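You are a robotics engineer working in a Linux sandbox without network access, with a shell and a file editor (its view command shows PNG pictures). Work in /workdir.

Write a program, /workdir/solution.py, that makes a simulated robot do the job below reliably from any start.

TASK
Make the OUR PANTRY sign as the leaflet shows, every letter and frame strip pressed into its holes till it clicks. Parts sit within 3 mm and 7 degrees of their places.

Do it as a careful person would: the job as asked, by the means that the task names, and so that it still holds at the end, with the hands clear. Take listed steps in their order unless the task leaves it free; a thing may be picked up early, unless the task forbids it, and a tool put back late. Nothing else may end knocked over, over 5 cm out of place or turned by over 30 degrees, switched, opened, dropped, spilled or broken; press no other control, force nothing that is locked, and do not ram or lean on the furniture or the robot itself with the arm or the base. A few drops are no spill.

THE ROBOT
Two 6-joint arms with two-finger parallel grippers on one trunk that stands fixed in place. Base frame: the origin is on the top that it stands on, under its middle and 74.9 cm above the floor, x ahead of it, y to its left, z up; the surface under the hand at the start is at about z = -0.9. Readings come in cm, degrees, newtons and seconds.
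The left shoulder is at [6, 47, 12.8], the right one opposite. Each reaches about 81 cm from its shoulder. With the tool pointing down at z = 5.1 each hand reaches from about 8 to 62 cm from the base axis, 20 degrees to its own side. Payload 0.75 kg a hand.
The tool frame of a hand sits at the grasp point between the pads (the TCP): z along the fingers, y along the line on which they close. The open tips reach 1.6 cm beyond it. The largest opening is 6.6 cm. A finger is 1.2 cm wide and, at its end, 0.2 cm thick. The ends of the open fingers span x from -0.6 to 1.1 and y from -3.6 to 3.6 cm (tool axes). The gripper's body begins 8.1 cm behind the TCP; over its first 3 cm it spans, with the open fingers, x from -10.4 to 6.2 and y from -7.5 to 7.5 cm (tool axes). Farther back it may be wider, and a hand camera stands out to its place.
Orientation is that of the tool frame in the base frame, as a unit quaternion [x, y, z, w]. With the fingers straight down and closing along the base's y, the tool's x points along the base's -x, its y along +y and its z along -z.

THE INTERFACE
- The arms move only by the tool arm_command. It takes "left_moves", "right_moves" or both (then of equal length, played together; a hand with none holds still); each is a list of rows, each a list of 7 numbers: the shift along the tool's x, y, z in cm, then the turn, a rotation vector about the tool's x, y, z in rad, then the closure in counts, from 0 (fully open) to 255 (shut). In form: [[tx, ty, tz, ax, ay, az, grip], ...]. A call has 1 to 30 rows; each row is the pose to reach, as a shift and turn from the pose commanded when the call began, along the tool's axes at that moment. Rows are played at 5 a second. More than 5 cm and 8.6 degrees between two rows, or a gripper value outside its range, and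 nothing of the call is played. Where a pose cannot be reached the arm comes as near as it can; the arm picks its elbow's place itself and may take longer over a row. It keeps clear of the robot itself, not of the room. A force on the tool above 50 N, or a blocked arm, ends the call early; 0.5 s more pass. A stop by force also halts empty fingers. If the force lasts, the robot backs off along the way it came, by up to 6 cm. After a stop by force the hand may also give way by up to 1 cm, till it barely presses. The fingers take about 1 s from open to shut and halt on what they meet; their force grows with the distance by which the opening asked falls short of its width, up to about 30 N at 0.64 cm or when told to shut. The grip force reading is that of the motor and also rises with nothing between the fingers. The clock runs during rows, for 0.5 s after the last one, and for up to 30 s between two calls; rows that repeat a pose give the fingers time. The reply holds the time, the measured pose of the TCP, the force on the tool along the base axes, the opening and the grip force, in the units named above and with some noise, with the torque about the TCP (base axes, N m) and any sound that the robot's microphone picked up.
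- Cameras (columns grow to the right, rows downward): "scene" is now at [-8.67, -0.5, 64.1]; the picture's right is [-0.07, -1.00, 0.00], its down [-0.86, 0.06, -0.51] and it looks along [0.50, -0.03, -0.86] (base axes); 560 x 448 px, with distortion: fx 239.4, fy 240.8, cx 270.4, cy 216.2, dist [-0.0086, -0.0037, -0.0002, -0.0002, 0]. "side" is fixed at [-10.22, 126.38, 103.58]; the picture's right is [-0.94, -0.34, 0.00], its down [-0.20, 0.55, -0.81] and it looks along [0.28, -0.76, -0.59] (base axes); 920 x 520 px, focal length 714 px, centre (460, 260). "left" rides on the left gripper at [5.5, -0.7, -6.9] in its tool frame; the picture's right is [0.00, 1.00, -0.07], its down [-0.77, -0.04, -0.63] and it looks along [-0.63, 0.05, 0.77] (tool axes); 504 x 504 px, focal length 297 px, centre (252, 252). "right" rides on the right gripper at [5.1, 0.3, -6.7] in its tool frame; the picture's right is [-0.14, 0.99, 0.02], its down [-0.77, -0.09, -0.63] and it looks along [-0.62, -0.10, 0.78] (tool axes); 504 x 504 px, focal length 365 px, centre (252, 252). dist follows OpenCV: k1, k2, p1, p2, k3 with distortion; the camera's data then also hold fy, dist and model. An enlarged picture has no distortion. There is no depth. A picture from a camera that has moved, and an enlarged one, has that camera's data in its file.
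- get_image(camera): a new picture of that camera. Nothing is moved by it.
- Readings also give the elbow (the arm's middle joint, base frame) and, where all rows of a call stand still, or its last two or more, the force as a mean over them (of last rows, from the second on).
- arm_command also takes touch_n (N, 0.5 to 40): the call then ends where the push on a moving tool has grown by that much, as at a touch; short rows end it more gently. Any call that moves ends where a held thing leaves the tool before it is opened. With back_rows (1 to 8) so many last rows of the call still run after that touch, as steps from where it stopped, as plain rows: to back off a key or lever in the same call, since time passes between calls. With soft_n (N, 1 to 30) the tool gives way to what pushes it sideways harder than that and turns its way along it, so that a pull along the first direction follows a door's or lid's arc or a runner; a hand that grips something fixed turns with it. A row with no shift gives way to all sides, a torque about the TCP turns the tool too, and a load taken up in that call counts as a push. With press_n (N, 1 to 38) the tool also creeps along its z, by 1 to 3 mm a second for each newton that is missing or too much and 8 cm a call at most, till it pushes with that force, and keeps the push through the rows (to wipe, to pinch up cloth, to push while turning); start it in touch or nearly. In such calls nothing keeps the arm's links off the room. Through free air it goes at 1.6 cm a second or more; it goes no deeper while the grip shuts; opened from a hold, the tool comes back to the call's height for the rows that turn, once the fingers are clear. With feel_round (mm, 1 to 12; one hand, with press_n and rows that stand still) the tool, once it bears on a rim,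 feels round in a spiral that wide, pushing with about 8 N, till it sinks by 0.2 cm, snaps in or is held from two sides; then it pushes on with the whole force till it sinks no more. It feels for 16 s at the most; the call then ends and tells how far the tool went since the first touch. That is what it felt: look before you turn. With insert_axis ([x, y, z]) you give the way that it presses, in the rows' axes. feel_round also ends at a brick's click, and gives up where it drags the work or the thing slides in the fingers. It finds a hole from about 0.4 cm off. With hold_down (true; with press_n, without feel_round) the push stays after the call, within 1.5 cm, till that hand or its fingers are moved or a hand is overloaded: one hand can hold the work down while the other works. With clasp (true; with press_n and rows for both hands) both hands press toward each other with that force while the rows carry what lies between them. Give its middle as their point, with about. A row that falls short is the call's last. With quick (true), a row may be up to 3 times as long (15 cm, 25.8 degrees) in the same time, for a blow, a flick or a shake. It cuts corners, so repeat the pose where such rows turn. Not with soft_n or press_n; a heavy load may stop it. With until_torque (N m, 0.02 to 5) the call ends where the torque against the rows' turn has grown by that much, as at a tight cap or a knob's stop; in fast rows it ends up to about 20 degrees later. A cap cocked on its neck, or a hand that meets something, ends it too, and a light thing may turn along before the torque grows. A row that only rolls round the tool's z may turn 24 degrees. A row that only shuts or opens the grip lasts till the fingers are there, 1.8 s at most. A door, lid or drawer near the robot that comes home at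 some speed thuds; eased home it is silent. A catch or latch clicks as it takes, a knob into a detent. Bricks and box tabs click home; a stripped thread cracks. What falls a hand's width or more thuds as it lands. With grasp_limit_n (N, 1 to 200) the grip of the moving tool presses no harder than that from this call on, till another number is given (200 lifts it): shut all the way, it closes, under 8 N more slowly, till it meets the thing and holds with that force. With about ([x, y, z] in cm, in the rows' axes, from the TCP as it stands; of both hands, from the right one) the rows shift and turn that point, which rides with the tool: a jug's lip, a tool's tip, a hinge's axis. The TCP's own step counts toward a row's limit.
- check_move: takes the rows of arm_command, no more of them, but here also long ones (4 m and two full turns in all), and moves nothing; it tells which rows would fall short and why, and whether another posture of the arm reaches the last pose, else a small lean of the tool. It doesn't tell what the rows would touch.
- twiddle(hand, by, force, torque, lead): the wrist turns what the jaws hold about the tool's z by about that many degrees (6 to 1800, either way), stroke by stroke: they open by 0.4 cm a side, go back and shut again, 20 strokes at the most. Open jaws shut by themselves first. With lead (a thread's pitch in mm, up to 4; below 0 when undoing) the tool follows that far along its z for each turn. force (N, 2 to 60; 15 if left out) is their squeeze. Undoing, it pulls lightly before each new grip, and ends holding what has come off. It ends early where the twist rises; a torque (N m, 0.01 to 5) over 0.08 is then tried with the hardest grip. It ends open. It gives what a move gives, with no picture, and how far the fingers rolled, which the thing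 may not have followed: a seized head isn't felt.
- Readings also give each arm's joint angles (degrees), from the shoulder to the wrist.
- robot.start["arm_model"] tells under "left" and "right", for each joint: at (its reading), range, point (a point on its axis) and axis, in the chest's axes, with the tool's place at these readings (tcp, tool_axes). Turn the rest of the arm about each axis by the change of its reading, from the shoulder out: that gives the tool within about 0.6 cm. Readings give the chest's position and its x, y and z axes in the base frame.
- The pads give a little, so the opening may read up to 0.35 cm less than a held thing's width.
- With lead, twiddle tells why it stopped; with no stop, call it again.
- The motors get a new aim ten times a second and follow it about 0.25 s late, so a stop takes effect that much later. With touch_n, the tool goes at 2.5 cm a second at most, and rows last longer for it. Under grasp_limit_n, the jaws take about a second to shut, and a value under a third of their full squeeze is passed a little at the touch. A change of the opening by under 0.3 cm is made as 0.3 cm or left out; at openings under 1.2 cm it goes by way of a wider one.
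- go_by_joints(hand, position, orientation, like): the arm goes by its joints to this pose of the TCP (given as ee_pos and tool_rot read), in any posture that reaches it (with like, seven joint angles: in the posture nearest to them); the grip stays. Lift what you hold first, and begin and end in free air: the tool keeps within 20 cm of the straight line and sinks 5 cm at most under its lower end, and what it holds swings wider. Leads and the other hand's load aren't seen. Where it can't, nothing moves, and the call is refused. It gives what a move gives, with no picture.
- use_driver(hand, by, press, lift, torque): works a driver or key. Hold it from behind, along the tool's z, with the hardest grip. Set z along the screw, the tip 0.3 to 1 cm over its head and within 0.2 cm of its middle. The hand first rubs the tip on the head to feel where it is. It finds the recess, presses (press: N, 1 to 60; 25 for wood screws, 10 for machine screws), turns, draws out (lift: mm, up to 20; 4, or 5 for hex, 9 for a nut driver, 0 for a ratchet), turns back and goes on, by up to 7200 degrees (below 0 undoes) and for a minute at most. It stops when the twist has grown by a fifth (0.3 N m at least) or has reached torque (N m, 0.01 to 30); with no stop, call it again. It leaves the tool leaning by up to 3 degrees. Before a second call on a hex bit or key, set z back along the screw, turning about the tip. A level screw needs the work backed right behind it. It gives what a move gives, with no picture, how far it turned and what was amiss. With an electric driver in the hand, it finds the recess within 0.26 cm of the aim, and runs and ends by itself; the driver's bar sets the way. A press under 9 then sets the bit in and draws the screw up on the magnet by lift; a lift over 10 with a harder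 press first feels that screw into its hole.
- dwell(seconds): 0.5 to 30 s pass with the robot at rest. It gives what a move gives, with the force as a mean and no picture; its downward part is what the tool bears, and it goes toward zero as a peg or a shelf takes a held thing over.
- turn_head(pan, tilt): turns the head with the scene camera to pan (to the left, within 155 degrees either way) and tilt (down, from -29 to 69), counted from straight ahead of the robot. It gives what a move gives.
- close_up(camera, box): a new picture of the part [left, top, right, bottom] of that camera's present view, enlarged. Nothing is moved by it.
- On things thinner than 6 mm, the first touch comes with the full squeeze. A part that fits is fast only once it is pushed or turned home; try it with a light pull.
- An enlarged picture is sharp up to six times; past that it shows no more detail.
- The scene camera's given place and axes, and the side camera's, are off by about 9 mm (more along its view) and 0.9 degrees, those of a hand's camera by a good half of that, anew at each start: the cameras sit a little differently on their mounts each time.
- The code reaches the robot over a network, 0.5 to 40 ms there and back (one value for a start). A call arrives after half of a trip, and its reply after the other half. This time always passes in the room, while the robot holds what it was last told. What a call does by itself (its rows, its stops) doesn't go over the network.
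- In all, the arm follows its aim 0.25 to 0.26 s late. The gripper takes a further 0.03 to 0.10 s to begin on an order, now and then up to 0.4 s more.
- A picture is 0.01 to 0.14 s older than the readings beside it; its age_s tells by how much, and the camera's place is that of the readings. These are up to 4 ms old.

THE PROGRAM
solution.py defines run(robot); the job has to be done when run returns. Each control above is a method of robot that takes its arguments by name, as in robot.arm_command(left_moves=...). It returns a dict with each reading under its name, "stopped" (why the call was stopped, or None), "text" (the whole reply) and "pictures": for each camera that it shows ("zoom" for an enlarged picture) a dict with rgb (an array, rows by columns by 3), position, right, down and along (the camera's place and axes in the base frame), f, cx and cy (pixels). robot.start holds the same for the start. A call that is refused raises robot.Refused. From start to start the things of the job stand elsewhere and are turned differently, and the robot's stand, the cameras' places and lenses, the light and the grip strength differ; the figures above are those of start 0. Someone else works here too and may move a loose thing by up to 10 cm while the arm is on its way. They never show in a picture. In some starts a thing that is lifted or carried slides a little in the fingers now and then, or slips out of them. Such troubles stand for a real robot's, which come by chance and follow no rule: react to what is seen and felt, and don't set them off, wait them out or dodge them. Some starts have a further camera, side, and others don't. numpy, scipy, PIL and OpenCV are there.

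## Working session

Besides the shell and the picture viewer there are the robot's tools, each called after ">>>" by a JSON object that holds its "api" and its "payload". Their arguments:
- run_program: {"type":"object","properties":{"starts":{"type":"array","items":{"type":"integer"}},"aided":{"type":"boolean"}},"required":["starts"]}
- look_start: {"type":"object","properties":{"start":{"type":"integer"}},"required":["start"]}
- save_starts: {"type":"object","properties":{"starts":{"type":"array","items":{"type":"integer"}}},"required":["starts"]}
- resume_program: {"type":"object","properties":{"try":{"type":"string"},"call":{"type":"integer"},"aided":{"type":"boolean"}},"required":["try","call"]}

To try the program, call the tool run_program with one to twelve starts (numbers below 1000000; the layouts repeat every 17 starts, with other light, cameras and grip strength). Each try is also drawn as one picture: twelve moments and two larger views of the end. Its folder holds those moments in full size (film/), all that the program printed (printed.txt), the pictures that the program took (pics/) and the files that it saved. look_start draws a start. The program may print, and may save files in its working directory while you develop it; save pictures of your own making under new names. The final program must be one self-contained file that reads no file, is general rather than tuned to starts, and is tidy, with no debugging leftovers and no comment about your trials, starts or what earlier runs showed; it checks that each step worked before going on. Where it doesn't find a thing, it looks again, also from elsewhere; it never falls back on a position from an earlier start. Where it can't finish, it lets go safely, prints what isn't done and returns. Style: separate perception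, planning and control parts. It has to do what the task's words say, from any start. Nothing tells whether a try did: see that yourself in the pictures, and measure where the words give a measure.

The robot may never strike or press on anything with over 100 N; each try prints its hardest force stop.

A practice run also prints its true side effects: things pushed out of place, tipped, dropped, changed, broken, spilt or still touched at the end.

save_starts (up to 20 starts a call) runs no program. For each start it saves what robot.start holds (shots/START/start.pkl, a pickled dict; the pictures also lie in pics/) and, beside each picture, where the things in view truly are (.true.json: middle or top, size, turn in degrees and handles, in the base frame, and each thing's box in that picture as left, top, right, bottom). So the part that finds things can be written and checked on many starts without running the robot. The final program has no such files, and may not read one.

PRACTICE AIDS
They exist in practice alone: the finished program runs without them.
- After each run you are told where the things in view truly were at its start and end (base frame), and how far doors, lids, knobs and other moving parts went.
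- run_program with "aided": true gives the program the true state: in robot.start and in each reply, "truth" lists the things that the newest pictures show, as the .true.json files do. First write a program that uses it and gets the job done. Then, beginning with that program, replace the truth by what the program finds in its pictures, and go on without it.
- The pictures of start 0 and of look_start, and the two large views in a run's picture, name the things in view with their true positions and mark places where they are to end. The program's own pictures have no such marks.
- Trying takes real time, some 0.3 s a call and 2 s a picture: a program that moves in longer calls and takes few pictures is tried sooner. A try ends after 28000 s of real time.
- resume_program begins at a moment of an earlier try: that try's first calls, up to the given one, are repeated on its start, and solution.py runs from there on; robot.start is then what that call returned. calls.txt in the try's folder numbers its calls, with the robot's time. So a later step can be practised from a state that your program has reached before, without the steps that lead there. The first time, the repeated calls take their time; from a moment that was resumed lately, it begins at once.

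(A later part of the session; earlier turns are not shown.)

```bash
cd /workdir && cat src/20_robot.py src/30_views.py
```

```text
# ======================================================================================
# The robot's model
# ======================================================================================

HANDS = ('left', 'right')
FULL_GAP = 6.6
FINGER_END = np.array([0.37, 0.0, 1.6])  # middle of the shut fingers' end, in the tool frame


def finger_section(back):
    """Corners (x, y outward from the pad, z) of a finger, so far back from its end:
    outer near, inner near, inner far and outer far, as the hand's camera sees them."""
    near, far = 0.87 + 0.193 * back, -0.13 - 0.358 * back
    inner, outer = 0.098 * back - 0.015, 0.14 + 0.461 * back
    return at_height([(near, outer), (near, inner), (far, inner), (far, outer)], FINGER_END[2] - back)


def on_fingers(points, gap):
    """Points of one finger, placed on both fingers in the tool frame."""
    return [(points + (0, gap / 2, 0)) * (1, side, 1) for side in (-1, 1)]


class Kinematics:
    """One arm: its joints as read, and the corrections that give the true places of tool and camera."""

    def __init__(self, start, hand):
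        model = start['arm_model'][hand]
        self.hand, self.side = hand, 1 if hand == 'left' else -1
        self._used = [k for k, (low, high) in enumerate(model['range']) if high > low]
        points = np.array(model['point'])[self._used] + start['chest position']
        axes = np.array(model['axis'])[self._used]
        tool = make_pose(np.transpose(model['tool_axes']), start[hand + '_ee_pos'])
        self.shoulder, elbow, wrist = points[1], points[2], points[4]
        self.lengths = norm(np.diff([self.shoulder, elbow, wrist, tool[:3, 3]], axis=0), axis=1)
        self._signs = np.sign([axes[0, 2], 1, 1, axes[3] @ (wrist - elbow), 1, axes[5] @ tool[:3, 2]])
        self._crank = angle_between(elbow - self.shoulder, UP) - model['at'][self._used[1]] * DEG
        self.limits = np.sort(np.array(model['range'])[self._used] * self._signs[:, None] * DEG, axis=1)
        self.stated_mount = from_vector(to_vector(inv(tool) @ stated_pose(start['pictures'][hand])))
        self.set_errors(np.zeros(len(ARM_ERROR_SPREAD)))

    def set_errors(self, errors):
        self.offsets, self.give = errors[:6], errors[6:10]
        self.mount = self.stated_mount @ from_vector(errors[10:16])

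    def chain(self, q):
        """Places of shoulder, elbow, wrist and TCP, the joints' axes and the tool's rotation."""
        base = rot_z(q[0])
        elbow = self.shoulder + base @ rot_y(q[1] + self._crank)[:, 2] * self.lengths[0]
        forearm = base @ rot_y(q[1] + q[2]) @ rot_z(q[3])
        wrist = elbow + forearm[:, 2] * self.lengths[1]
        tool = forearm @ rot_y(q[4]) @ rot_z(q[5])
        places = np.array([self.shoulder, elbow, wrist, wrist + tool[:, 2] * self.lengths[2]])
        return places, np.array([UP, base[:, 1], base[:, 1], forearm[:, 2], forearm[:, 1], tool[:, 2]]), tool

    def forward(self, q):
        places, _, rotation = self.chain(q)
        return make_pose(rotation, places[3])

    def jacobian(self, q, point=None):
        places, axes, _ = self.chain(q)
        point = places[3] if point is None else point
        return np.vstack([np.cross(axes, point - places[[0, 0, 1, 2, 2, 2]]).T, axes.T])

    def inverse(self, pose):
        """Joints for a pose, with the elbow up and the wrist bent down; None if out of reach."""
        upper, lower, tool = self.lengths
        wrist = pose[:3, 3] - tool * pose[:3, 2] - self.shoulder
        cosine = (wrist @ wrist - upper ** 2 - lower ** 2) / (2 * upper * lower)
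        if abs(cosine) >= 1:
            return None
        bend, turn = np.arccos(cosine), np.arctan2(wrist[1], wrist[0])
        lift = np.arccos(wrist[2] / norm(wrist)) - np.arctan2(lower * np.sin(bend), upper + lower * cosine)
        rest = (rot_z(turn) @ rot_y(lift + bend)).T @ pose[:3, :3]
        return np.array([turn, lift - self._crank, bend + self._crank, np.arctan2(rest[1, 2], rest[0, 2]),
                         np.arccos(np.clip(rest[2, 2], -1, 1)), np.arctan2(rest[2, 1], -rest[2, 0])])

    def joints_in(self, reply):
        """The joints as read, refined by the finer reading of the tool's pose."""
        q = np.array(reply[self.hand + '_joint angles'])[self._used] * self._signs * DEG
        read = make_pose(Rotation.from_quat(reply[self.hand + '_tool_rot']).as_matrix(), reply[self.hand + '_ee_pos'])
        weights = np.repeat([0.04, 0.8], 3)
        rows = np.vstack([self.jacobian(q) * weights[:, None], np.eye(6)])
        return q + np.linalg.lstsq(rows, np.r_[difference(read, self.forward(q)) * weights, np.zeros(6)])[0]

    def load(self, q):
        """The share of its greatest gravity load that each joint bears."""
        (shoulder, elbow, wrist, _), axes, tool = self.chain(q)
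        hand = tool[:, 2]
        forearm = 0.85 * unit(wrist - elbow) + 0.15 * hand
        arm = 0.65 * unit(elbow - shoulder) + 0.35 * forearm
        levers = np.array([UP, arm, forearm, hand, hand, UP])
        return levers[:, 0] * axes[:, 1] - levers[:, 1] * axes[:, 0]

    def _error(self, q):
        return self.offsets + np.r_[0, self.give, 0] * self.load(q)

    def tool_pose(self, q):
        """Where the tool truly is when the joints read q."""
        return self.forward(q + self._error(q))

    def joints_for(self, pose):
        """The readings at which the tool truly has this pose; None unless it is well within reach."""
        true = self.inverse(pose)
        if true is None:
            return None
        q = true - self._error(true - self._error(true))
        inside = np.all(q > self.limits[:, 0] + 5 * DEG) and np.all(q < self.limits[:, 1] - 5 * DEG)
        return q if inside and q[2] - self._crank > 20 * DEG and q[4] > 15 * DEG else None


def stated_pose(picture):
    """A camera's pose as its picture gives it: x to the right, y down, z along the view."""
    left, _, right = np.linalg.svd(np.column_stack([picture['right'], picture['down'], picture['along']]))
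    return make_pose(left @ right, picture['position'])


# Joint zeros, give under load of four joints, and the shift and turn of the camera on its bracket.
ARM_ERROR_SPREAD = np.r_[np.array([1, 1, 1, 2, 2, 5, 0.7, 0.7, 0.7, 0.7]) * DEG, 0.4, 0.4, 0.8, [0.5 * DEG] * 3]


# ======================================================================================
# Perception
# ======================================================================================

class View:
    """An undistorted picture with its camera's pose and a mask of where the robot is in the way."""

    def __init__(self, picture, pose):
        self.rgb = np.asarray(picture['rgb'], np.float32)
        self.grey = cv2.GaussianBlur(self.rgb @ np.float32([0.25, 0.5, 0.25]), (0, 0), 0.7)
        self.f, self.centre = picture['f'], np.array([picture['cx'], picture['cy']]) - 0.5
        self.pose, self.stated = pose, stated_pose(picture)
        self.covered = np.zeros(self.grey.shape, np.uint8)

    @property
    def eye(self):
        return self.pose[:3, 3]

    def project(self, points, camera=None):
        camera = self.pose if camera is None else camera
        local = (points - camera[:3, 3]) @ camera[:3, :3]
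        return local[..., :2] / np.maximum(local[..., 2:], 0.05) * self.f + self.centre

    def on_plane(self, pixels, z, camera=None):
        camera = self.pose if camera is None else camera
        rays = at_height((pixels - self.centre) / self.f, 1) @ camera[:3, :3].T
        return camera[:3, 3] + rays * (z - camera[2, 3]) / np.minimum(rays[..., 2:], -1e-3)

    def pixels_per_cm(self, points):
        return self.f / np.maximum((points - self.eye) @ self.pose[:3, 2], 1.0)

    def cover(self, points):
        """Marks the convex body with these corners as being in the way."""
        ahead = points[(points - self.eye) @ self.pose[:3, 2] > 0.3]
        if len(ahead) > 2:
            cv2.fillConvexPoly(self.covered, cv2.convexHull(np.int32(self.project(ahead).round())), 1)

    def shows(self, pixels, border=3):
        inside = np.all((pixels > border) & (pixels < np.array(self.grey.shape[::-1]) - 1 - border), axis=-1)
        return inside & (sample(self.covered, pixels) == 0)


def finger_hulls(gap, margin):
    """Corners of the two fingers in the tool frame, grown by the margin except at their pads."""
    growth = margin * np.array([(1, 1, 1), (1, -0.3, 1), (-1, -0.3, 1), (-1, 1, 1)])
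    return on_fingers(np.vstack([finger_section(0) + growth, finger_section(7.5) * (1.3, 1.3, 1)
                                 + growth - [(0, 0, 0), (0, 0.5, 0), (0, 0.5, 0), (0, 0, 0)]]), gap)


def find_spots(view):
    """Middles of the small dark ellipses on a light ground."""
    grey = view.grey
    ground = cv2.morphologyEx(grey, cv2.MORPH_CLOSE, np.ones((51, 51), np.uint8))
    count, labels, stats, middles = cv2.connectedComponentsWithStats(np.uint8(grey < 0.58 * ground), connectivity=4)
    turns = np.arange(32) * np.pi / 16
    rays, spots = np.arange(32), []
    for label in range(1, count):
        x, y, width, height, area = stats[label]
        if area < 5 or max(width, height) > 60 or not view.shows(middles[label], max(width, height) / 2 + 3):
            continue
        rows, columns = np.nonzero(labels[y:y + height, x:x + width] == label)
        spread, axes = np.linalg.eigh(np.cov(columns, rows, bias=True) + np.eye(2) / 12)
        radii = 2 * np.sqrt(spread)
        if area < 0.8 * np.pi * radii.prod() or radii[1] > 3.5 * radii[0]:
            continue
        rim = np.column_stack([np.cos(turns), np.sin(turns)]) @ (axes * radii) @ axes.T
        reach = rim + 3 * unit(rim)
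        profiles = sample(grey, middles[label] + reach[:, None] * np.linspace(0, 1, 24)[:, None])
        light = np.median(profiles[:, -1])
        level = (light + profiles.min(axis=1)) / 2
        step = np.argmax(profiles > level[:, None], axis=1)
        if np.mean((profiles[:, -1] > 0.65 * light) & (step > 0)) < 0.9 or profiles.min() > 0.55 * light:
            continue
        inner, outer = profiles[rays, step - 1], profiles[rays, step]
        crossing = (step - 1 + (level - inner) / (outer - inner + 1e-6)) / 23
        outline = (middles[label] + reach * crossing[:, None])[step > 0]
        spots.append(cv2.fitEllipse(np.float32(outline))[0])
    return np.reshape(spots, (-1, 2))


@dataclass
class SignSight:
    """A camera's pose in the frame of the nominal sign, with its covariance and the holes that gave it."""
    camera: np.ndarray
    covariance: np.ndarray
    count: int


def hole_pairings(points, holes, count=6):
    """The likeliest ways to lay the points (complex numbers) onto the pattern of holes."""
    tree = cKDTree(np.column_stack([holes.real, holes.imag]))
    first, second = np.nonzero(~np.eye(len(holes), dtype=bool))
    pairs = [(i, j) for i, j in itertools.combinations(range(len(points)), 2) if 5 < abs(points[i] - points[j]) < 16]
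    found = []
    for i, j in pairs[::len(pairs) // 40 + 1]:
        factors = (holes[second] - holes[first]) / (points[j] - points[i])
        keep = abs(abs(factors) - 1) < 0.2
        laid = (points - points[i]) * factors[keep, None] + holes[first[keep], None]
        misses, nearest = tree.query(np.stack([laid.real, laid.imag], axis=-1))
        merit = np.exp(-(misses / 0.35) ** 2).sum(axis=1)
        if len(merit):
            found.append((merit.max(), misses[merit.argmax()], nearest[merit.argmax()]))
    return [entry[1:] for entry in sorted(found, key=lambda entry: -entry[0])[:count]]


def sight_sign(view, z, scale, holes=SIGN_HOLES, least=10):
    """Recognises the sign by its pattern of holes, wherever it lies near the height z."""
    spots, best = find_spots(view), None
    if len(spots) < least:
        return None
    flat = view.on_plane(spots, z) / scale
    tree = cKDTree(holes)
    lens = np.array([[view.f, 0, view.centre[0]], [0, view.f, view.centre[1]], [0, 0, 1]])
    for misses, nearest in hole_pairings(flat[:, 0] + 1j * flat[:, 1], holes[:, 0] + 1j * holes[:, 1]):
        for tolerance in (0.5, 0.5, 0.3, 0.15, 0.1):
            used = misses < tolerance
            if len(set(nearest[used])) < 6:
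                break
            matched, pixels = holes[nearest[used]], spots[used]
            _, turn, shift = cv2.solvePnP(matched, pixels, lens, None, flags=cv2.SOLVEPNP_SQPNP)
            camera = inv(from_vector(np.r_[shift.ravel(), turn.ravel()]))
            misses, nearest = tree.query(view.on_plane(spots, 0, camera))
        else:
            level = angle_between(camera[2, :3], view.pose[2, :3]) < 12 * DEG
            if level and len(matched) >= least and (best is None or len(matched) > len(best[1])):
                best = camera, matched, pixels
    if best is None:
        return None
    camera, matched, pixels = best
    fit = least_squares(lambda x: (view.project(matched, camera @ from_vector(x)) - pixels).ravel() / 0.15,
                        np.zeros(6), loss='soft_l1')
    return SignSight(camera @ from_vector(fit.x), inv(fit.jac.T @ fit.jac), len(matched))


def steepest_rise(grey, pixels, normals, reach):
    """How far along each normal the picture brightens most, within the reach in pixels."""
    steps = np.arange(-reach, reach + 0.1, 0.5)
    slopes = np.gradient(sample(grey, pixels[:, None] + steps[:, None] * normals[:, None]), axis=1)
    best, rows = slopes[:, 1:-1].argmax(axis=1) + 1, np.arange(len(pixels))
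    before, peak, after = (slopes[rows, best + k] for k in (-1, 0, 1))
    return steps[best] + np.clip(0.25 * (before - after) / (before - 2 * peak + after - 1e-9), -0.5, 0.5)


def find_finger_ends(views, gap, mount):
    """The ends of the two open fingers in the frame of the hand's camera, from pictures taken with it."""
    view = views[0]
    grey = np.log(np.mean([each.grey for each in views], axis=0) + 60)
    end = finger_section(0)
    lines = [(finger_section(2.5)[0], end[0], 14), (end[1], end[2], 8), (end[2], finger_section(3.5)[2], 14)]
    points = np.vstack([np.linspace(a, b, count + 2)[1:-1] for a, b, count in lines])
    ahead = points + np.vstack([np.tile(0.001 * (b - a), (count, 1)) for a, b, count in lines])
    sides = np.repeat([-1, 1], len(points))[:, None]
    points, ahead = np.vstack(on_fingers(points, gap)), np.vstack(on_fingers(ahead, gap))
    normals = unit(view.project(ahead, mount) - view.project(points, mount))[:, ::-1] * (-1, 1) * sides
    shifts = grid(np.arange(-1.2, 1.21, 0.08), np.arange(-1.2, 1.21, 0.08), np.arange(-2.1, 2.11, 0.15))
    pixels = view.project(transform(inv(mount), points) - shifts[:, None], np.eye(4))
    soft = cv2.GaussianBlur(grey, (0, 0), 2)
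    contrast = np.minimum(sample(soft, pixels + 2 * normals) - sample(soft, pixels - 2 * normals), 0.6)
    change = np.r_[shifts[contrast.sum(axis=1).argmax()], 0, 0, 0]
    for reach in (6, 3, 2):
        pixels = view.project(points, mount @ from_vector(change))
        edges = pixels + normals * steepest_rise(np.exp(grey), pixels, normals, reach)[:, None]

        def misfit(x):
            return np.r_[((view.project(points, mount @ from_vector(x)) - edges) * normals).sum(axis=1) / 0.3,
                         x / ARM_ERROR_SPREAD[10:]]
        change = least_squares(misfit, change, loss='soft_l1', x_scale='jac').x
    return transform(inv(mount @ from_vector(change)), on_fingers(FINGER_END, gap))


def whitened(sight, camera, scale, slack):
    """How far a camera's pose over the sign is from what it saw, in standard deviations."""
    miss = to_vector(inv(sight.camera) @ make_pose(camera[:3, :3], camera[:3, 3] / scale))
    covariance = sight.covariance + np.diag(np.repeat([slack, slack / 20], 3) ** 2)
    return np.linalg.solve(np.linalg.cholesky(covariance), miss)


def calibrate(sign, scene_camera, scene_sights, arms):
    """Solves for the sign's pose and scale, the scene camera's pose and the errors of the arms.

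    Each arm comes as (kinematics, [(joints, sight), ...], finger ends as its camera sees them);
    the kinematics are corrected in place."""
    spread = np.r_[10, 10, 3, 1, 0.1, 1, 1, 2, [DEG] * 3, np.tile(ARM_ERROR_SPREAD, len(arms))]

    def unpack(x):
        x = x * spread
        for (kinematics, _, _), errors in zip(arms, x[11:].reshape(len(arms), len(ARM_ERROR_SPREAD))):
            kinematics.set_errors(errors)
        return nudged(sign, np.r_[x[:3], 0, 0, x[3]]), 1 + x[4], scene_camera @ from_vector(x[5:11])

    def misfit(x):
        pose, scale, camera = unpack(x)
        to_sign = inv(pose)
        terms = [x] + [whitened(sight, to_sign @ camera, scale, 0.005) for sight in scene_sights]
        for kinematics, sights, finger_ends in arms:
            terms += [whitened(sight, to_sign @ kinematics.tool_pose(q) @ kinematics.mount, scale, 0.025)
                      for q, sight in sights]
            terms.append((transform(kinematics.mount, finger_ends) - on_fingers(FINGER_END, FULL_GAP)).ravel() / 0.03)
        return np.concatenate(terms)

    fit = least_squares(misfit, np.zeros(len(spread)), max_nfev=8)
    fit = least_squares(misfit, fit.x, loss='soft_l1', f_scale=2.0, max_nfev=8)
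    return (*unpack(fit.x), np.sqrt(np.mean(fit.fun[len(spread):] ** 2)))
```

```bash
cd /workdir && cat src/50_control.py dev/e3.py dev/rec.py dev/util.py dev/build.sh
```

```text
# ======================================================================================
# Control
# ======================================================================================

ROW_TIME = 0.2


class Link:
    """The robot, with its latest readings and a count of the clicks heard."""

    def __init__(self, robot):
        self.robot, self.readings, self.clicks = robot, robot.start, 0

    def call(self, name, **arguments):
        try:
            reply = getattr(self.robot, name)(**arguments)
        except self.robot.Refused as refusal:
            raise Setback(f'{name} was refused: {refusal}') from refusal
        if 'left_ee_pos' in reply:
            self.readings = reply
            self.clicks += reply['text'].lower().count('click')
            extra = [l for l in reply['text'].split('\n') if not l.startswith(('t:', 'left_', 'right_', 'chest', 'head', 'left joints allow', 'right joints allow'))]  # DEBUG
            if extra or reply['stopped']: print('   !!', extra, reply['stopped'])  # DEBUG
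        return reply


class Lag:
    """Learns how far each soft joint comes to rest from its command, by its load and its heading."""

    SAG = np.array([0, 1.2, 0.4, 0.3, 0.4, 0]) * DEG
    FRICTION = np.array([0.14, 0.65, 0.42, 0.13, 0.15, 0.2]) * DEG

    def __init__(self):
        self.weights = np.column_stack([self.SAG, -self.FRICTION, np.zeros((6, 2))])
        spread = np.column_stack([self.SAG * 0.5, np.outer(self.FRICTION, [0.4, 0.3, 0.3])])
        self.covariance = np.array([np.diag(row ** 2) for row in spread])

    @staticmethod
    def _features(load, heading):
        return np.column_stack([load, heading, heading * abs(load), np.ones(6)])

    def expected(self, load, heading):
        return (self.weights * self._features(load, heading)).sum(axis=1)

    def learn(self, load, heading, miss, joints, travel):
        features = self._features(load, heading)
        for joint in np.flatnonzero(joints):
            covariance, row = self.covariance[joint], features[joint]
            covariance += np.diag([0, 1, 0, 1]) * (self.FRICTION[joint] * (0.03 + min(travel / 100, 0.15))) ** 2
            noise = (0.04 + min(travel / 200, 0.1)) * DEG
            gain = covariance @ row / (row @ covariance @ row + noise ** 2)
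            self.weights[joint] += gain * miss[joint]
            covariance -= np.outer(gain, row @ covariance)


class Arm:
    """Moves one arm along paths of joint readings, making up for its sag and friction."""

    LEAST_STEP = np.array([0.25, 0.6, 0.6, 0.5, 0.6, 0.6]) * DEG  # shorter moves of a joint stick and jump

    def __init__(self, link, hand):
        self.link, self.hand = link, hand
        self.kinematics, self.lag = Kinematics(link.robot.start, hand), Lag()
        self.aim, self.heading = self.q, np.zeros(6)
        self.command = self.kinematics.forward(self.aim)
        self.opening = FULL_GAP

    @property
    def q(self):
        return self.kinematics.joints_in(self.link.readings)

    @property
    def pose(self):
        return self.kinematics.tool_pose(self.q)

    @property
    def gap(self):
        return self.link.readings[self.hand + '_finger_gap']

    @property
    def force(self):
        readings = self.link.readings
        return np.array(readings.get(self.hand + '_mean force', readings[self.hand + '_force']))

    def joints_for(self, pose):
        q = self.kinematics.joints_for(pose)
        if q is None:
            raise Setback(f'a pose is out of reach of the {self.hand} hand')
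        return q

    def jump(self, q):
        """Goes through free air by the robot's own planner, which also fixes the commanded pose."""
        pose = self.kinematics.forward(q - self.lag.expected(self.kinematics.load(q), np.zeros(6)))
        self.link.call('go_by_joints', hand=self.hand, position=pose[:3, 3].tolist(),
                       orientation=Rotation.from_matrix(pose[:3, :3]).as_quat().tolist())
        self.command, self.aim, self.heading = pose, q, np.zeros(6)

    def _play(self, commands, **options):
        """Plays commanded joint angles, one a row."""
        grip = float(np.clip(255 * (1 - self.opening / FULL_GAP), 0, 255))
        poses = []
        for pose in map(self.kinematics.forward, commands):
            last = poses[-1] if poses else self.command
            step = difference(pose, last)
            count = int(max(norm(step[:3]) / 4.5, norm(step[3:]) / (7.5 * DEG))) + 1
            poses += [nudged(last, step * (k + 1) / count) for k in range(count)]
        while poses:
            steps = [to_vector(inv(self.command) @ pose) for pose in poses[:30]]
            steps = list(itertools.takewhile(lambda step: norm(step[3:]) < 2.0, steps))
            reply = self.link.call('arm_command', **options,
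                                   **{self.hand + '_moves': [[*step.tolist(), grip] for step in steps]})
            self.command, poses = poses[len(steps) - 1], poses[len(steps):]
            if reply['stopped'] or 'out of reach' in reply['text']:
                self.aim = self.q
                self.command = self.kinematics.forward(self.aim)
                raise Setback(f'the {self.hand} arm stopped: {reply["stopped"] or "out of reach"}')

    def follow(self, path, free=True, push=0.0, rest=1):
        """Follows joint readings row by row; push is added to the commands. In free air it learns its lag."""
        load, commands, run = self.kinematics.load, [], np.zeros(6)
        travel = 40 * abs(path[-1] - self.aim)[:5].max()
        for q, extra in zip(path, np.broadcast_to(push, (len(path), 6))):
            step = q - self.aim
            heading = np.where(abs(step) > 1e-5, np.sign(step), self.heading)
            if not commands and np.any(heading != self.heading):
                commands.append(self.aim + extra - self.lag.expected(load(self.aim), heading))
            run = np.where(heading == self.heading, run, 0) + abs(step)
            self.aim, self.heading = q, heading
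            commands.append(q + extra - self.lag.expected(load(q), heading))
        self._play(commands + commands[-1:] * rest)
        if free:
            self.lag.learn(load(self.aim), self.heading, self.q - self.aim, run > 0.95 * self.LEAST_STEP, travel)

    @staticmethod
    def _eased(rows):
        """Shares of a way for at least so many rows at full speed, with a gentle start and end."""
        count = int(np.ceil(rows)) + 2
        speeds = np.minimum(np.minimum(np.arange(1, count + 1) / 2, np.arange(count, 0, -1) ** 1.5 / 5), 1)
        return np.cumsum(speeds) / speeds.sum()

    def swing(self, q, speed=18.0):
        """Goes straight in joint space."""
        way = np.linspace(self.aim, q, 5)
        steps = [difference(*map(self.kinematics.forward, pair)) for pair in zip(way[1:], way)]
        length = 4 * max(max(norm(step[:3]), norm(step[3:]) * 29) for step in steps)
        self.follow([self.aim + share * (q - self.aim) for share in self._eased(length / speed / ROW_TIME)])

    def glide(self, pose, speed=8.0, **options):
        """Takes the tool to a true pose along a straight line."""
        start = self.kinematics.tool_pose(self.aim)
        step = difference(pose, start)
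        rows = max(norm(step[:3]), norm(step[3:]) * 20) / speed / ROW_TIME
        self.follow([self.joints_for(nudged(start, share * step)) for share in self._eased(rows)], **options)

    def set_opening(self, opening, rows=1, **options):
        self.opening = opening
        self._play([self.kinematics.inverse(self.command)] * rows, **options)


def zoom(link,cam,point,width):
    p=link.robot.start['pictures']['scene']; v=View(p,cam); uv=v.project(np.array(point,float)); w=width*v.pixels_per_cm(np.array(point,float))/2; h=w*.8
    uv=np.clip(uv,(w,h),(560-w,448-h))
    p=link.call('close_up',camera='scene',box=[int(x) for x in(uv[0]-w,uv[1]-h,uv[0]+w,uv[1]+h)])['pictures']['zoom']
    return View(p,cam)
def viewpoints(arm,sign,n=11):
    k=arm.kinematics; rng=np.random.default_rng(1); v=View(arm.link.robot.start['pictures'][arm.hand],k.mount)
    for hull in finger_hulls(FULL_GAP,.2): v.cover(hull)
    holes=transform(sign,SIGN_HOLES); C=[]
    for _ in range(4000):
        pos=np.array([rng.uniform(18,42),sign[1,3]+k.side*rng.uniform(-10,28),rng.uniform(8,18)])
        aim=sign[:3,3]+rng.normal(0,5,3)-pos
        T=make_pose(rot_z(np.arctan2(aim[1],aim[0]))@DOWN@rot_y(rng.uniform(-22,22)*DEG)@rot_x(rng.uniform(-18,18)*DEG),pos)
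        q=k.joints_for(T)
        if q is None or q[2]<38*DEG or q[4]>115*DEG: continue
        loc=transform(inv(T),holes)
        if (v.shows(v.project(loc),25)&(norm(loc-v.eye,axis=1)<38)).sum()>=16: C.append(q)
    C=np.array(C); W=C/C.std(0); ch=[int(norm(W-W.mean(0),axis=1).argmin())]
    while len(ch)<n: ch.append(int(np.min([norm(W-W[c],axis=1) for c in ch],0).argmax()))
    print(len(C),'candidates')
    return sorted(C[ch],key=lambda q:q[5])
def run(robot):
    link=Link(robot); arms={h:Arm(link,h) for h in HANDS}
    park={h:a.kinematics.inverse(make_pose(DOWN,[26,a.kinematics.side*58,22])) for h,a in arms.items()}
    for h,a in arms.items(): a.jump(park[h])
    link.call('turn_head',pan=0,tilt=57); link.call('dwell',seconds=.5)
    cam=stated_pose(link.call('get_image',camera='scene')['pictures']['scene'])
    V=[zoom(link,cam,(34,y,0),52) for y in (-3,30,-36)]+[zoom(link,cam,(58,0,10),66)]
    s=sight_sign(V[0],.7,1.0); C=s.camera.copy(); sc=(cam[2,3]-.7)/C[2,3]; C[:3,3]*=sc; B=cam@inv(C); sign=make_pose(rot_z(yaw_of(B)),[*B[:2,3],.7]); print(sign[:3,3],yaw_of(sign)/DEG,sc*33.6,s.count)
    data=[]
    for h,a in arms.items():
        k=a.kinematics; S=[];W=[]
        for q in viewpoints(a,sign):
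            a.swing(q); p=link.call('get_image',camera=h)['pictures'][h]; v=View(p,stated_pose(p)); W.append(v)
            g=sight_sign(v,sign[2,3],sc); qq=k.inverse(v.stated@inv(k.stated_mount)); print(h,q/DEG,(a.q-q)/DEG,g and g.count)
            if g: S.append((qq,g))
        data.append((k,S,find_finger_ends(W,FULL_GAP,k.stated_mount))); a.swing(park[h])
    sign,scale,cam,rms=calibrate(sign,cam,[s],data); print('CAL',sign[:3,3],yaw_of(sign)/DEG,scale*33.6,rms)
    for h,a in arms.items():
        k=a.kinematics; print(k.offsets/DEG,k.give/DEG,to_vector(inv(k.stated_mount)@k.mount)); print(a.lag.weights.T/DEG)
        T=make_pose(DOWN,sign[:3,3]+[-2,k.side*7,1.6]); a.swing(a.joints_for(shifted(T,UP*12)))
        if h=='left':
            for yaw in (0,90,-90):
                a.swing(a.joints_for(shifted(T,UP*12)@make_pose(rot_z(yaw*DEG)))); zoom(link,cam,T[:3,3]+UP*20,30)
                p=robot.start['pictures']['side']; v=View(p,stated_pose(p)); uv=v.project(T[:3,3]+UP*20); link.call('close_up',camera='side',box=[int(x) for x in(uv[0]-110,uv[1]-62,uv[0]+110,uv[1]+62)])
            a.swing(a.joints_for(shifted(T,UP*12)))
        G=shifted(T,UP*1.0); qg=a.joints_for(G); qs=a.joints_for(shifted(G,UP*1.2)); d=qg-qs
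        small=abs(d)<a.LEAST_STEP; qs=np.where(small,qg-np.where(d<0,-1,1)*a.LEAST_STEP,qs); print('d',d/DEG)
        a.glide(shifted(G,UP*2))
        for rows in (3,3,3,3,6,6,6,6,12,12,12):
            a.swing(qs,5); a.follow([qs+(qg-qs)*x for x in a._eased(rows)]); print('ilc',rows,difference(a.pose,G)[:3],(a.q-qg)/DEG,a.force)
        a.set_opening(0.,2,grasp_limit_n=200); link.call('get_image',camera=h)
        for z in (.6,.3,0,-.3,-.6,-1,-1.5,-2,-2.5,-3,-3.5,-4):
            a.glide(shifted(T,UP*z),2,free=False,rest=2); print('press',z,difference(a.pose,T)[:3],(a.q-a.aim)/DEG,a.force,link.readings[h+'_moment'],'J',k.jacobian(a.q)[2])
            if abs(a.force[2])>32: break
        link.call('get_image',camera=h)
        a.glide(shifted(T,UP*12),free=False); a.set_opening(FULL_GAP); a.swing(park[h])

# ---- development recorder ----
import pickle as _pk, builtins as _bi, traceback as _tb
class _Rec:
    def __init__(s, robot):
        s._r=robot; s.start=robot.start; s.Refused=robot.Refused; s.n=0; s.log=[('start',{},s._strip(robot.start))]
    def _strip(s,r):
        d={k:v for k,v in r.items() if k!='pictures'}
        d['pictures']={c:{k:v for k,v in p.items() if k!='rgb'} for c,p in r.get('pictures',{}).items()}
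        return d
    def __getattr__(s,name):
        f=getattr(s._r,name)
        def g(**kw):
            try: r=f(**kw)
            except s.Refused as e:
                s.n+=1; s.log.append((name,kw,{'refused':str(e),'pictures':{}})); print('REFUSED',name,e); raise
            s.n+=1; s.log.append((name,kw,s._strip(r)))
            return r
        return g
_REC=[None]; _OUT=[None]
def print(*a,**k):
    if _OUT[0] is None: return _bi.print(*a,**k)
    _bi.print('[%d]'%_REC[0].n,*a,file=_OUT[0],flush=True)
_run=run
def run(robot):
    np.set_printoptions(precision=2,suppress=True,linewidth=200)
    _REC[0]=rec=_Rec(robot); _OUT[0]=open('log.txt','w')
    try: _run(rec)
    except Exception:
        print(_tb.format_exc()); _bi.print(_tb.format_exc()[-600:])
    finally: _pk.dump(rec.log,open('log.pkl','wb'))
import pickle,glob,cv2,numpy as np,sys,os
np.set_printoptions(precision=3,suppress=True,linewidth=200)
def rundir(n):
    return glob.glob('/workdir/runs/%03d_*'%int(n))[0]
def load(n,images=True):
    """returns log with rgb restored"""
    d=rundir(n); L=pickle.load(open(d+'/log.pkl','rb'))
    files=sorted(glob.glob(d+'/pics/*.png'),key=lambda f:int(os.path.basename(f).split('_')[0]))
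    first=[f for f in files if os.path.basename(f).startswith('000_')]; files=[f for f in files if f not in first]
    need=sum(len(r['pictures']) for _,_,r in L[1:]); files=files[len(files)-need:]
    k=0
    for i,(name,kw,r) in enumerate(L):
        for c,p in r['pictures'].items():
            if i==0: f=d+'/pics/000_%s.png'%c
            else: f=files[k]; k+=1
            p['file']=f; p['call']=i; p['camera']=kw.get('camera',c)
            if images and os.path.exists(f): p['rgb']=cv2.imread(f)[:,:,::-1].copy()
    return L
def pic(L,i):
    p=list(L[i][2]['pictures'].values())[0]
    if 'rgb' not in p: p['rgb']=cv2.imread(p['file'])[:,:,::-1].copy()
    return p
#!/bin/bash
cd /workdir
cat src/*.py > dev/sol.py
if [ "$1" = final ]; then cat src/*.py | grep -v '# DEBUG$' > solution.py; else cat src/*.py $1 dev/rec.py > solution.py; fi
python3 -m py_compile solution.py
```

```bash
cd /workdir && ls runs/007_start8 runs/007_start8/pics | head -120; cat dev/mont.py; cat runs/007_start8/log.txt | cut -c1-220 | head -90
```

```text
runs/007_start8:
calls.txt
film
film.png
log.pkl
log.txt
pics
printed.txt
solution.py

runs/007_start8/pics:
000_left.json
000_left.png
000_right.json
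000_right.png
000_scene.json
000_scene.png
000_side.json
000_side.png
006_scene.json
006_scene.png
007_zoom.json
007_zoom.png
008_zoom.json
008_zoom.png
009_zoom.json
009_zoom.png
010_zoom.json
010_zoom.png
013_left.json
013_left.png
015_left.json
015_left.png
018_left.json
018_left.png
022_left.json
022_left.png
024_left.json
024_left.png
027_left.json
027_left.png
029_left.json
029_left.png
032_left.json
032_left.png
034_left.json
034_left.png
038_left.json
038_left.png
040_left.json
040_left.png
050_right.json
050_right.png
052_right.json
052_right.png
056_right.json
056_right.png
058_right.json
058_right.png
061_right.json
061_right.png
063_right.json
063_right.png
066_right.json
066_right.png
068_right.json
068_right.png
071_right.json
071_right.png
073_right.json
073_right.png
076_right.json
076_right.png
083_zoom.json
083_zoom.png
084_zoom.json
084_zoom.png
086_zoom.json
086_zoom.png
087_zoom.json
087_zoom.png
091_zoom.json
091_zoom.png
092_zoom.json
092_zoom.png
125_left.json
125_left.png
135_left.json
135_left.png
169_right.json
169_right.png
178_right.json
178_right.png
import sys,cv2,numpy as np
def mont(files,out,cols=3,scale=1.0):
    ims=[cv2.imread(f) if isinstance(f,str) else f for f in files]
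    h=max(i.shape[0] for i in ims); w=max(i.shape[1] for i in ims)
    rows=(len(ims)+cols-1)//cols
    M=np.zeros((rows*h,cols*w,3),np.uint8)
    for k,i in enumerate(ims):
        if i.ndim==2: i=cv2.cvtColor(i,cv2.COLOR_GRAY2BGR)
        M[k//cols*h:k//cols*h+i.shape[0],k%cols*w:k%cols*w+i.shape[1]]=i
    if scale!=1: M=cv2.resize(M,None,fx=scale,fy=scale,interpolation=cv2.INTER_AREA)
    cv2.imwrite(out,M)
if __name__=='__main__':
    mont(sys.argv[4:],sys.argv[1],int(sys.argv[2]),float(sys.argv[3]))
[9] [27.4   1.07  0.7 ] -84.18654928481506 32.83422197758729 26
[9] 1513 candidates
[11] left [ -54.37   37.56   53.76  -21.03   76.5  -163.22] [-0.13 -0.04  0.27  0.15 -0.18 -0.13] 25
[13] left [ -79.47   31.5    73.09    7.18   53.71 -147.53] [ 0.06  0.74 -0.05 -0.16 -0.11  0.04] 21
[15] left [ -81.83   42.31   39.75   16.68  103.79 -128.34] [ 0.02  0.25 -0.37 -0.17  0.02  0.03] 17
[18] left [-77.48 -22.53 137.38  24.77  46.62 -19.5 ] [ 0.07 -0.48 -0.07 -0.01  0.28  0.19] 17
[20] left [-50.8  -14.57 137.95 -25.91  38.32  21.19] [-0.04  0.69  0.37  0.3   0.28 -0.39] 15
[22] left [-58.84  15.    88.92  -1.9   79.43  49.97] [ 0.16 -0.3   0.1  -0.06  0.07  0.08] 21
[24] left [-42.3   -7.13 126.6    9.89  52.72  64.5 ] [ 0.09  0.23  0.12  0.09 -0.04  0.38] 20
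[26] left [-39.69  39.77  50.69 -17.32 100.39  74.61] [-0.03 -0.47  0.32  0.09 -0.07 -0.12] 21
[28] left [-33.75  13.42 103.44 -22.79  60.63 110.45] [-0.12  0.06 -0.26  0.15  0.44 -0.46] 17
[31] left [-73.74  27.26  74.56  19.38  60.17 162.18] [-0.2   0.22 -0.48  0.11 -0.18  0.1 ] 23
[33] left [-66.92  46.57  41.24  16.76  98.56 167.49] [ 0.15 -0.2   0.35 -0.06 -0.24  0.02] 17
[36] 1589 candidates
[40] right [  68.68   44.13   38.42  -15.07   87.24 -167.92] [ 0.12 -0.09  0.01 -0.09 -0.11 -0.09] 18
[42] right [  75.83   21.25   93.63  -24.65   46.67 -161.91] [ 0.21  0.54  0.09 -0.23  0.17  0.51] 16
[45] right [ 38.42  45.46  44.08  21.24 102.39 -89.04] [ 0.05 -0.17  0.71 -0.12 -0.48 -0.56] 18
[47] right [ 41.63   3.89 117.85  23.79  41.64 -87.22] [ 0.01 -0.2   0.12 -0.18 -0.17  0.22] 12
[49] right [ 58.91  21.93  85.76  -0.27  79.73 -37.12] [-0.2   0.45 -0.4   0.28  0.08 -0.27] 26
[51] right [ 63.1  -17.64 138.11 -17.47  40.94  -5.42] [-0.19 -0.24  0.16 -0.11 -0.16  0.03] 10
[53] right [ 66.4   -2.91 109.81  15.3   53.88   8.92] [ 0.08  0.34 -0.21  0.13  0.09  0.13] 17
[55] right [ 80.92   7.84  99.14 -21.79  65.77  69.31] [-0.1  -0.27  0.24  0.2  -0.38 -0.31] 19
[57] right [ 83.    46.39  38.58 -21.19  95.94 108.1 ] [ 0.    0.19 -0.78  0.2   0.48 -0.29] 19
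[59] right [ 59.93  48.47  38.55  24.09  90.03 126.48] [-0.12 -0.11  0.05 -0.08 -0.03 -0.05] 23
[61] right [ 78.14  31.92  74.01  -1.09  47.8  145.8 ] [-0.03  0.23  0.09  0.22 -0.27  0.11] 20
[63] CAL [26.57  0.93  0.64] -84.37001515301014 33.29944835453489 0.8397114411696042
[63] [ 0.37 -0.32  0.29 -0.33  2.22  0.33] [ 0.1  -0.32  0.21 -0.1 ] [ 0.36 -0.06  0.01  0.    0.   -0.  ]
[63] [[ 0.    1.37  0.43  0.43  0.3   0.  ]
 [-0.08 -0.63 -0.52 -0.23 -0.3  -0.27]
 [ 0.   -0.33 -0.02 -0.01  0.    0.  ]
 [ 0.02  0.13 -0.01  0.05  0.08  0.05]]
[75] d [ 0.    1.09  0.82 -0.   -1.91  0.  ]
[78] ilc 3 [-0.03 -0.04  0.03] [-0.04 -0.11  0.12 -0.04 -0.25 -0.09] [-1.  -0.8  1.4]
[80] ilc 3 [-0.06  0.01 -0.06] [ 0.05  0.13 -0.07 -0.31  0.17  0.12] [-0.2 -0.4  2. ]
[82] ilc 3 [-0.   -0.06  0.  ] [-0.12  0.05 -0.08  0.21 -0.05 -0.29] [ 1.  -1.   1.4]
[84] ilc 3 [-0.03  0.04 -0.1 ] [ 0.06  0.12  0.01 -0.21  0.06  0.11] [-0.4  0.4  1.6]
[86] ilc 6 [ 0.08 -0.06  0.14] [ 0.06 -0.14 -0.08 -0.01 -0.05 -0.1 ] [ 0.1 -1.2  2.1]
[88] ilc 6 [-0.    0.03  0.01] [-0.13 -0.03  0.03  0.36  0.04 -0.28] [ 0.3 -1.3  2.5]
[90] ilc 6 [ 0.01 -0.05  0.05] [-0.11  0.05 -0.19  0.26  0.16 -0.19] [ 0.8 -0.2  2.9]
[92] ilc 6 [-0.05  0.02 -0.05] [-0.17  0.02  0.09  0.3  -0.03 -0.39] [ 0.3 -0.4  2.9]
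[94] ilc 12 [-0.03 -0.   -0.01] [-0.11 -0.    0.04  0.17 -0.03 -0.22] [-0.1 -0.5  2.2]
[96] ilc 12 [-0.06  0.17 -0.25] [ 0.07  0.03  0.49 -0.11 -0.36  0.3 ] [-1.3  3.2  0.4]
[98] ilc 12 [ 0.11 -0.12  0.14] [ 0.04 -0.02 -0.27  0.06  0.04  0.03] [ 1.  -0.6  3.5]
[101] press 0.6 [-0.   -0.03  0.67] [ 0.03 -0.11  0.03 -0.14 -0.07  0.29] [ 0.28 -0.57  2.24] [0.21, 0.01, 0.04] J [ -0.   -44.03 -26.6    0.05  -0.75   0.  ]
[102] press 0.3 [-0.01 -0.02  0.32] [ 0.03 -0.   -0.04 -0.16  0.03  0.29] [-0.15  0.64  2.12] [0.14, -0.01, -0.01] J [ -0.   -44.02 -26.41   0.04  -0.71  -0.  ]
[103] press 0 [ 0.04 -0.1   0.07] [ 0.06  0.02 -0.19 -0.16  0.02  0.3 ] [-0.07 -0.12  2.03] [0.15, 0.04, 0.01] J [ -0.   -44.11 -26.37   0.04  -0.75   0.  ]
[104] press -0.3 [ 0.05 -0.1   0.01] [ 0.06 -0.22 -0.32 -0.16  0.38  0.3 ] [ 0.18  0.38 11.16] [0.24, 0.1, 0.0] J [ -0.   -44.11 -26.35   0.04  -0.76  -0.  ]
[105] press -0.6 [ 0.05 -0.1   0.01] [ 0.05 -0.6  -0.36 -0.1   0.67  0.29] [-1.53  2.72 16.34] [0.34, 0.17, -0.04] J [ -0.   -44.11 -26.38   0.06  -0.8    0.  ]
[106] press -1 [ 0.04 -0.1   0.01] [ 0.07 -1.11 -0.38 -0.18  0.99  0.31] [-2.55  6.03 21.76] [0.33, 0.26, -0.04] J [ -0.   -44.11 -26.43   0.04  -0.88   0.  ]
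[107] press -1.5 [ 0.04 -0.09  0.  ] [ 0.09 -1.84 -0.26 -0.26  1.23  0.4 ] [-4.32  9.55 31.07] [0.43, 0.4, -0.06] J [ -0.   -44.11 -26.52   0.02  -1.01   0.  ]
[108] press -2 [ 0.05 -0.09  0.  ] [ 0.12 -2.43 -0.37 -0.31  1.79  0.53] [-6.35 14.22 40.97] [0.54, 0.54, -0.12] J [ -0.   -44.11 -26.55   0.    -1.06   0.  ]
[112] [ 0.22 -0.17 -0.02  0.56  0.8  -1.62] [ 0.07 -0.19  0.04  0.01] [ 0.34 -0.11 -0.1   0.01  0.    0.  ]
[112] [[ 0.    1.42  0.48  0.35  0.37  0.  ]
 [-0.11 -0.56 -0.26 -0.14 -0.08 -0.17]
 [ 0.   -0.19  0.    0.   -0.    0.  ]
 [-0.06  0.12 -0.09  0.08 -0.08 -0.12]]
[113] d [ 0.    1.03  0.83  0.   -1.87  0.  ]
[116] ilc 3 [ 0.07 -0.05 -0.06] [-0.05  0.    0.13 -0.14 -0.17  0.06] [0.3 0.9 2. ]
[118] ilc 3 [ 0.   -0.01 -0.01] [ 0.12  0.13 -0.21 -0.31  0.31  0.07] [1.  0.8 1.1]
[120] ilc 3 [-0.11  0.01 -0.17] [ 0.02  0.26 -0.08  0.28  0.12 -0.11] [-0.4 -1.4  0.7]
[122] ilc 3 [ 0.02 -0.02  0.05] [ 0.02 -0.08  0.03 -0.13  0.02  0.09] [0.1 0.9 2.2]
[124] ilc 6 [ 0.04 -0.1   0.08] [-0.03 -0.28  0.31 -0.19 -0.16  0.19] [-0.3  0.4  1.7]
[126] ilc 6 [ 0.01 -0.05 -0.1 ] [-0.07  0.19 -0.1   0.09  0.22  0.1 ] [-0.4 -1.5  1.6]
[128] ilc 6 [-0.01  0.01 -0.01] [ 0.   -0.01  0.02  0.05 -0.05 -0.29] [-0.1 -1.2  1.8]
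[130] ilc 6 [0.01 0.04 0.02] [-0.07  0.08 -0.17  0.21  0.14 -0.13] [0.4 0.1 2.8]
[132] ilc 12 [0.03 0.04 0.04] [-0.01 -0.03 -0.03 -0.01 -0.08 -0.01] [0.7 1.2 2.3]
[134] ilc 12 [0.01 0.04 0.05] [ 0.1   0.05 -0.21 -0.25  0.21  0.2 ] [1.  0.4 2.6]
[136] ilc 12 [ 0.02 -0.04 -0.02] [-0.1  -0.04  0.11  0.15 -0.08 -0.13] [ 0.2 -0.3  2. ]
[139] press 0.6 [-0.06  0.01  0.58] [-0.08  0.06 -0.05  0.37  0.1  -0.12] [0.43 0.89 2.07] [-0.18, 0.02, 0.07] J [  0.   -45.09 -26.44  -0.05  -0.14   0.  ]
[140] press 0.3 [-0.07 -0.03  0.17] [-0.08  0.13  0.07  0.36 -0.01 -0.12] [0.14 0.34 1.73] [-0.15, 0.03, -0.01] J [  0.   -45.04 -26.25  -0.05  -0.11  -0.  ]
[141] press 0 [-0.04  0.01  0.07] [-0.09 -0.06 -0.05  0.37  0.15 -0.12] [-0.73 -1.27  5.21] [-0.17, 0.03, 0.02] J [  0.   -45.09 -26.26  -0.05  -0.16   0.  ]
[142] press -0.3 [-0.02  0.06  0.06] [-0.08 -0.33 -0.22  0.35  0.42 -0.12] [-1.46 -2.92 10.42] [-0.25, 0.06, 0.02] J [  0.   -45.15 -26.32  -0.06  -0.22  -0.  ]
[143] press -0.6 [-0.02  0.06  0.06] [-0.08 -0.61 -0.39  0.35  0.87 -0.12] [-2.82 -5.94 15.87] [-0.28, 0.1, 0.01] J [  0.   -45.15 -26.32  -0.06  -0.22  -0.  ]
[144] press -1 [-0.01  0.08  0.06] [-0.09 -1.01 -0.58  0.36  1.38 -0.12] [-3.84 -9.34 25.77] [-0.32, 0.11, 0.01] J [  0.   -45.17 -26.34  -0.05  -0.25   0.  ]
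[145] press -1.5 [-0.    0.07  0.07] [-0.11 -1.57 -0.74  0.39  2.01 -0.09] [ -5.56 -13.02  32.92] [-0.42, 0.13, 0.03] J [  0.   -45.17 -26.37  -0.04  -0.28   0.  ]
```

```bash
cd /workdir && P=runs/007_start8/pics; python3 dev/mont.py dev/a.jpg 2 1.0 $P/007_zoom.png $P/008_zoom.png $P/009_zoom.png $P/010_zoom.png; python3 dev/mont.py dev/b.jpg 2 0.75 $P/083_zoom.png $P/084_zoom.png $P/086_zoom.png $P/087_zoom.png $P/091_zoom.png $P/092_zoom.png
```

```text
(no output)
```

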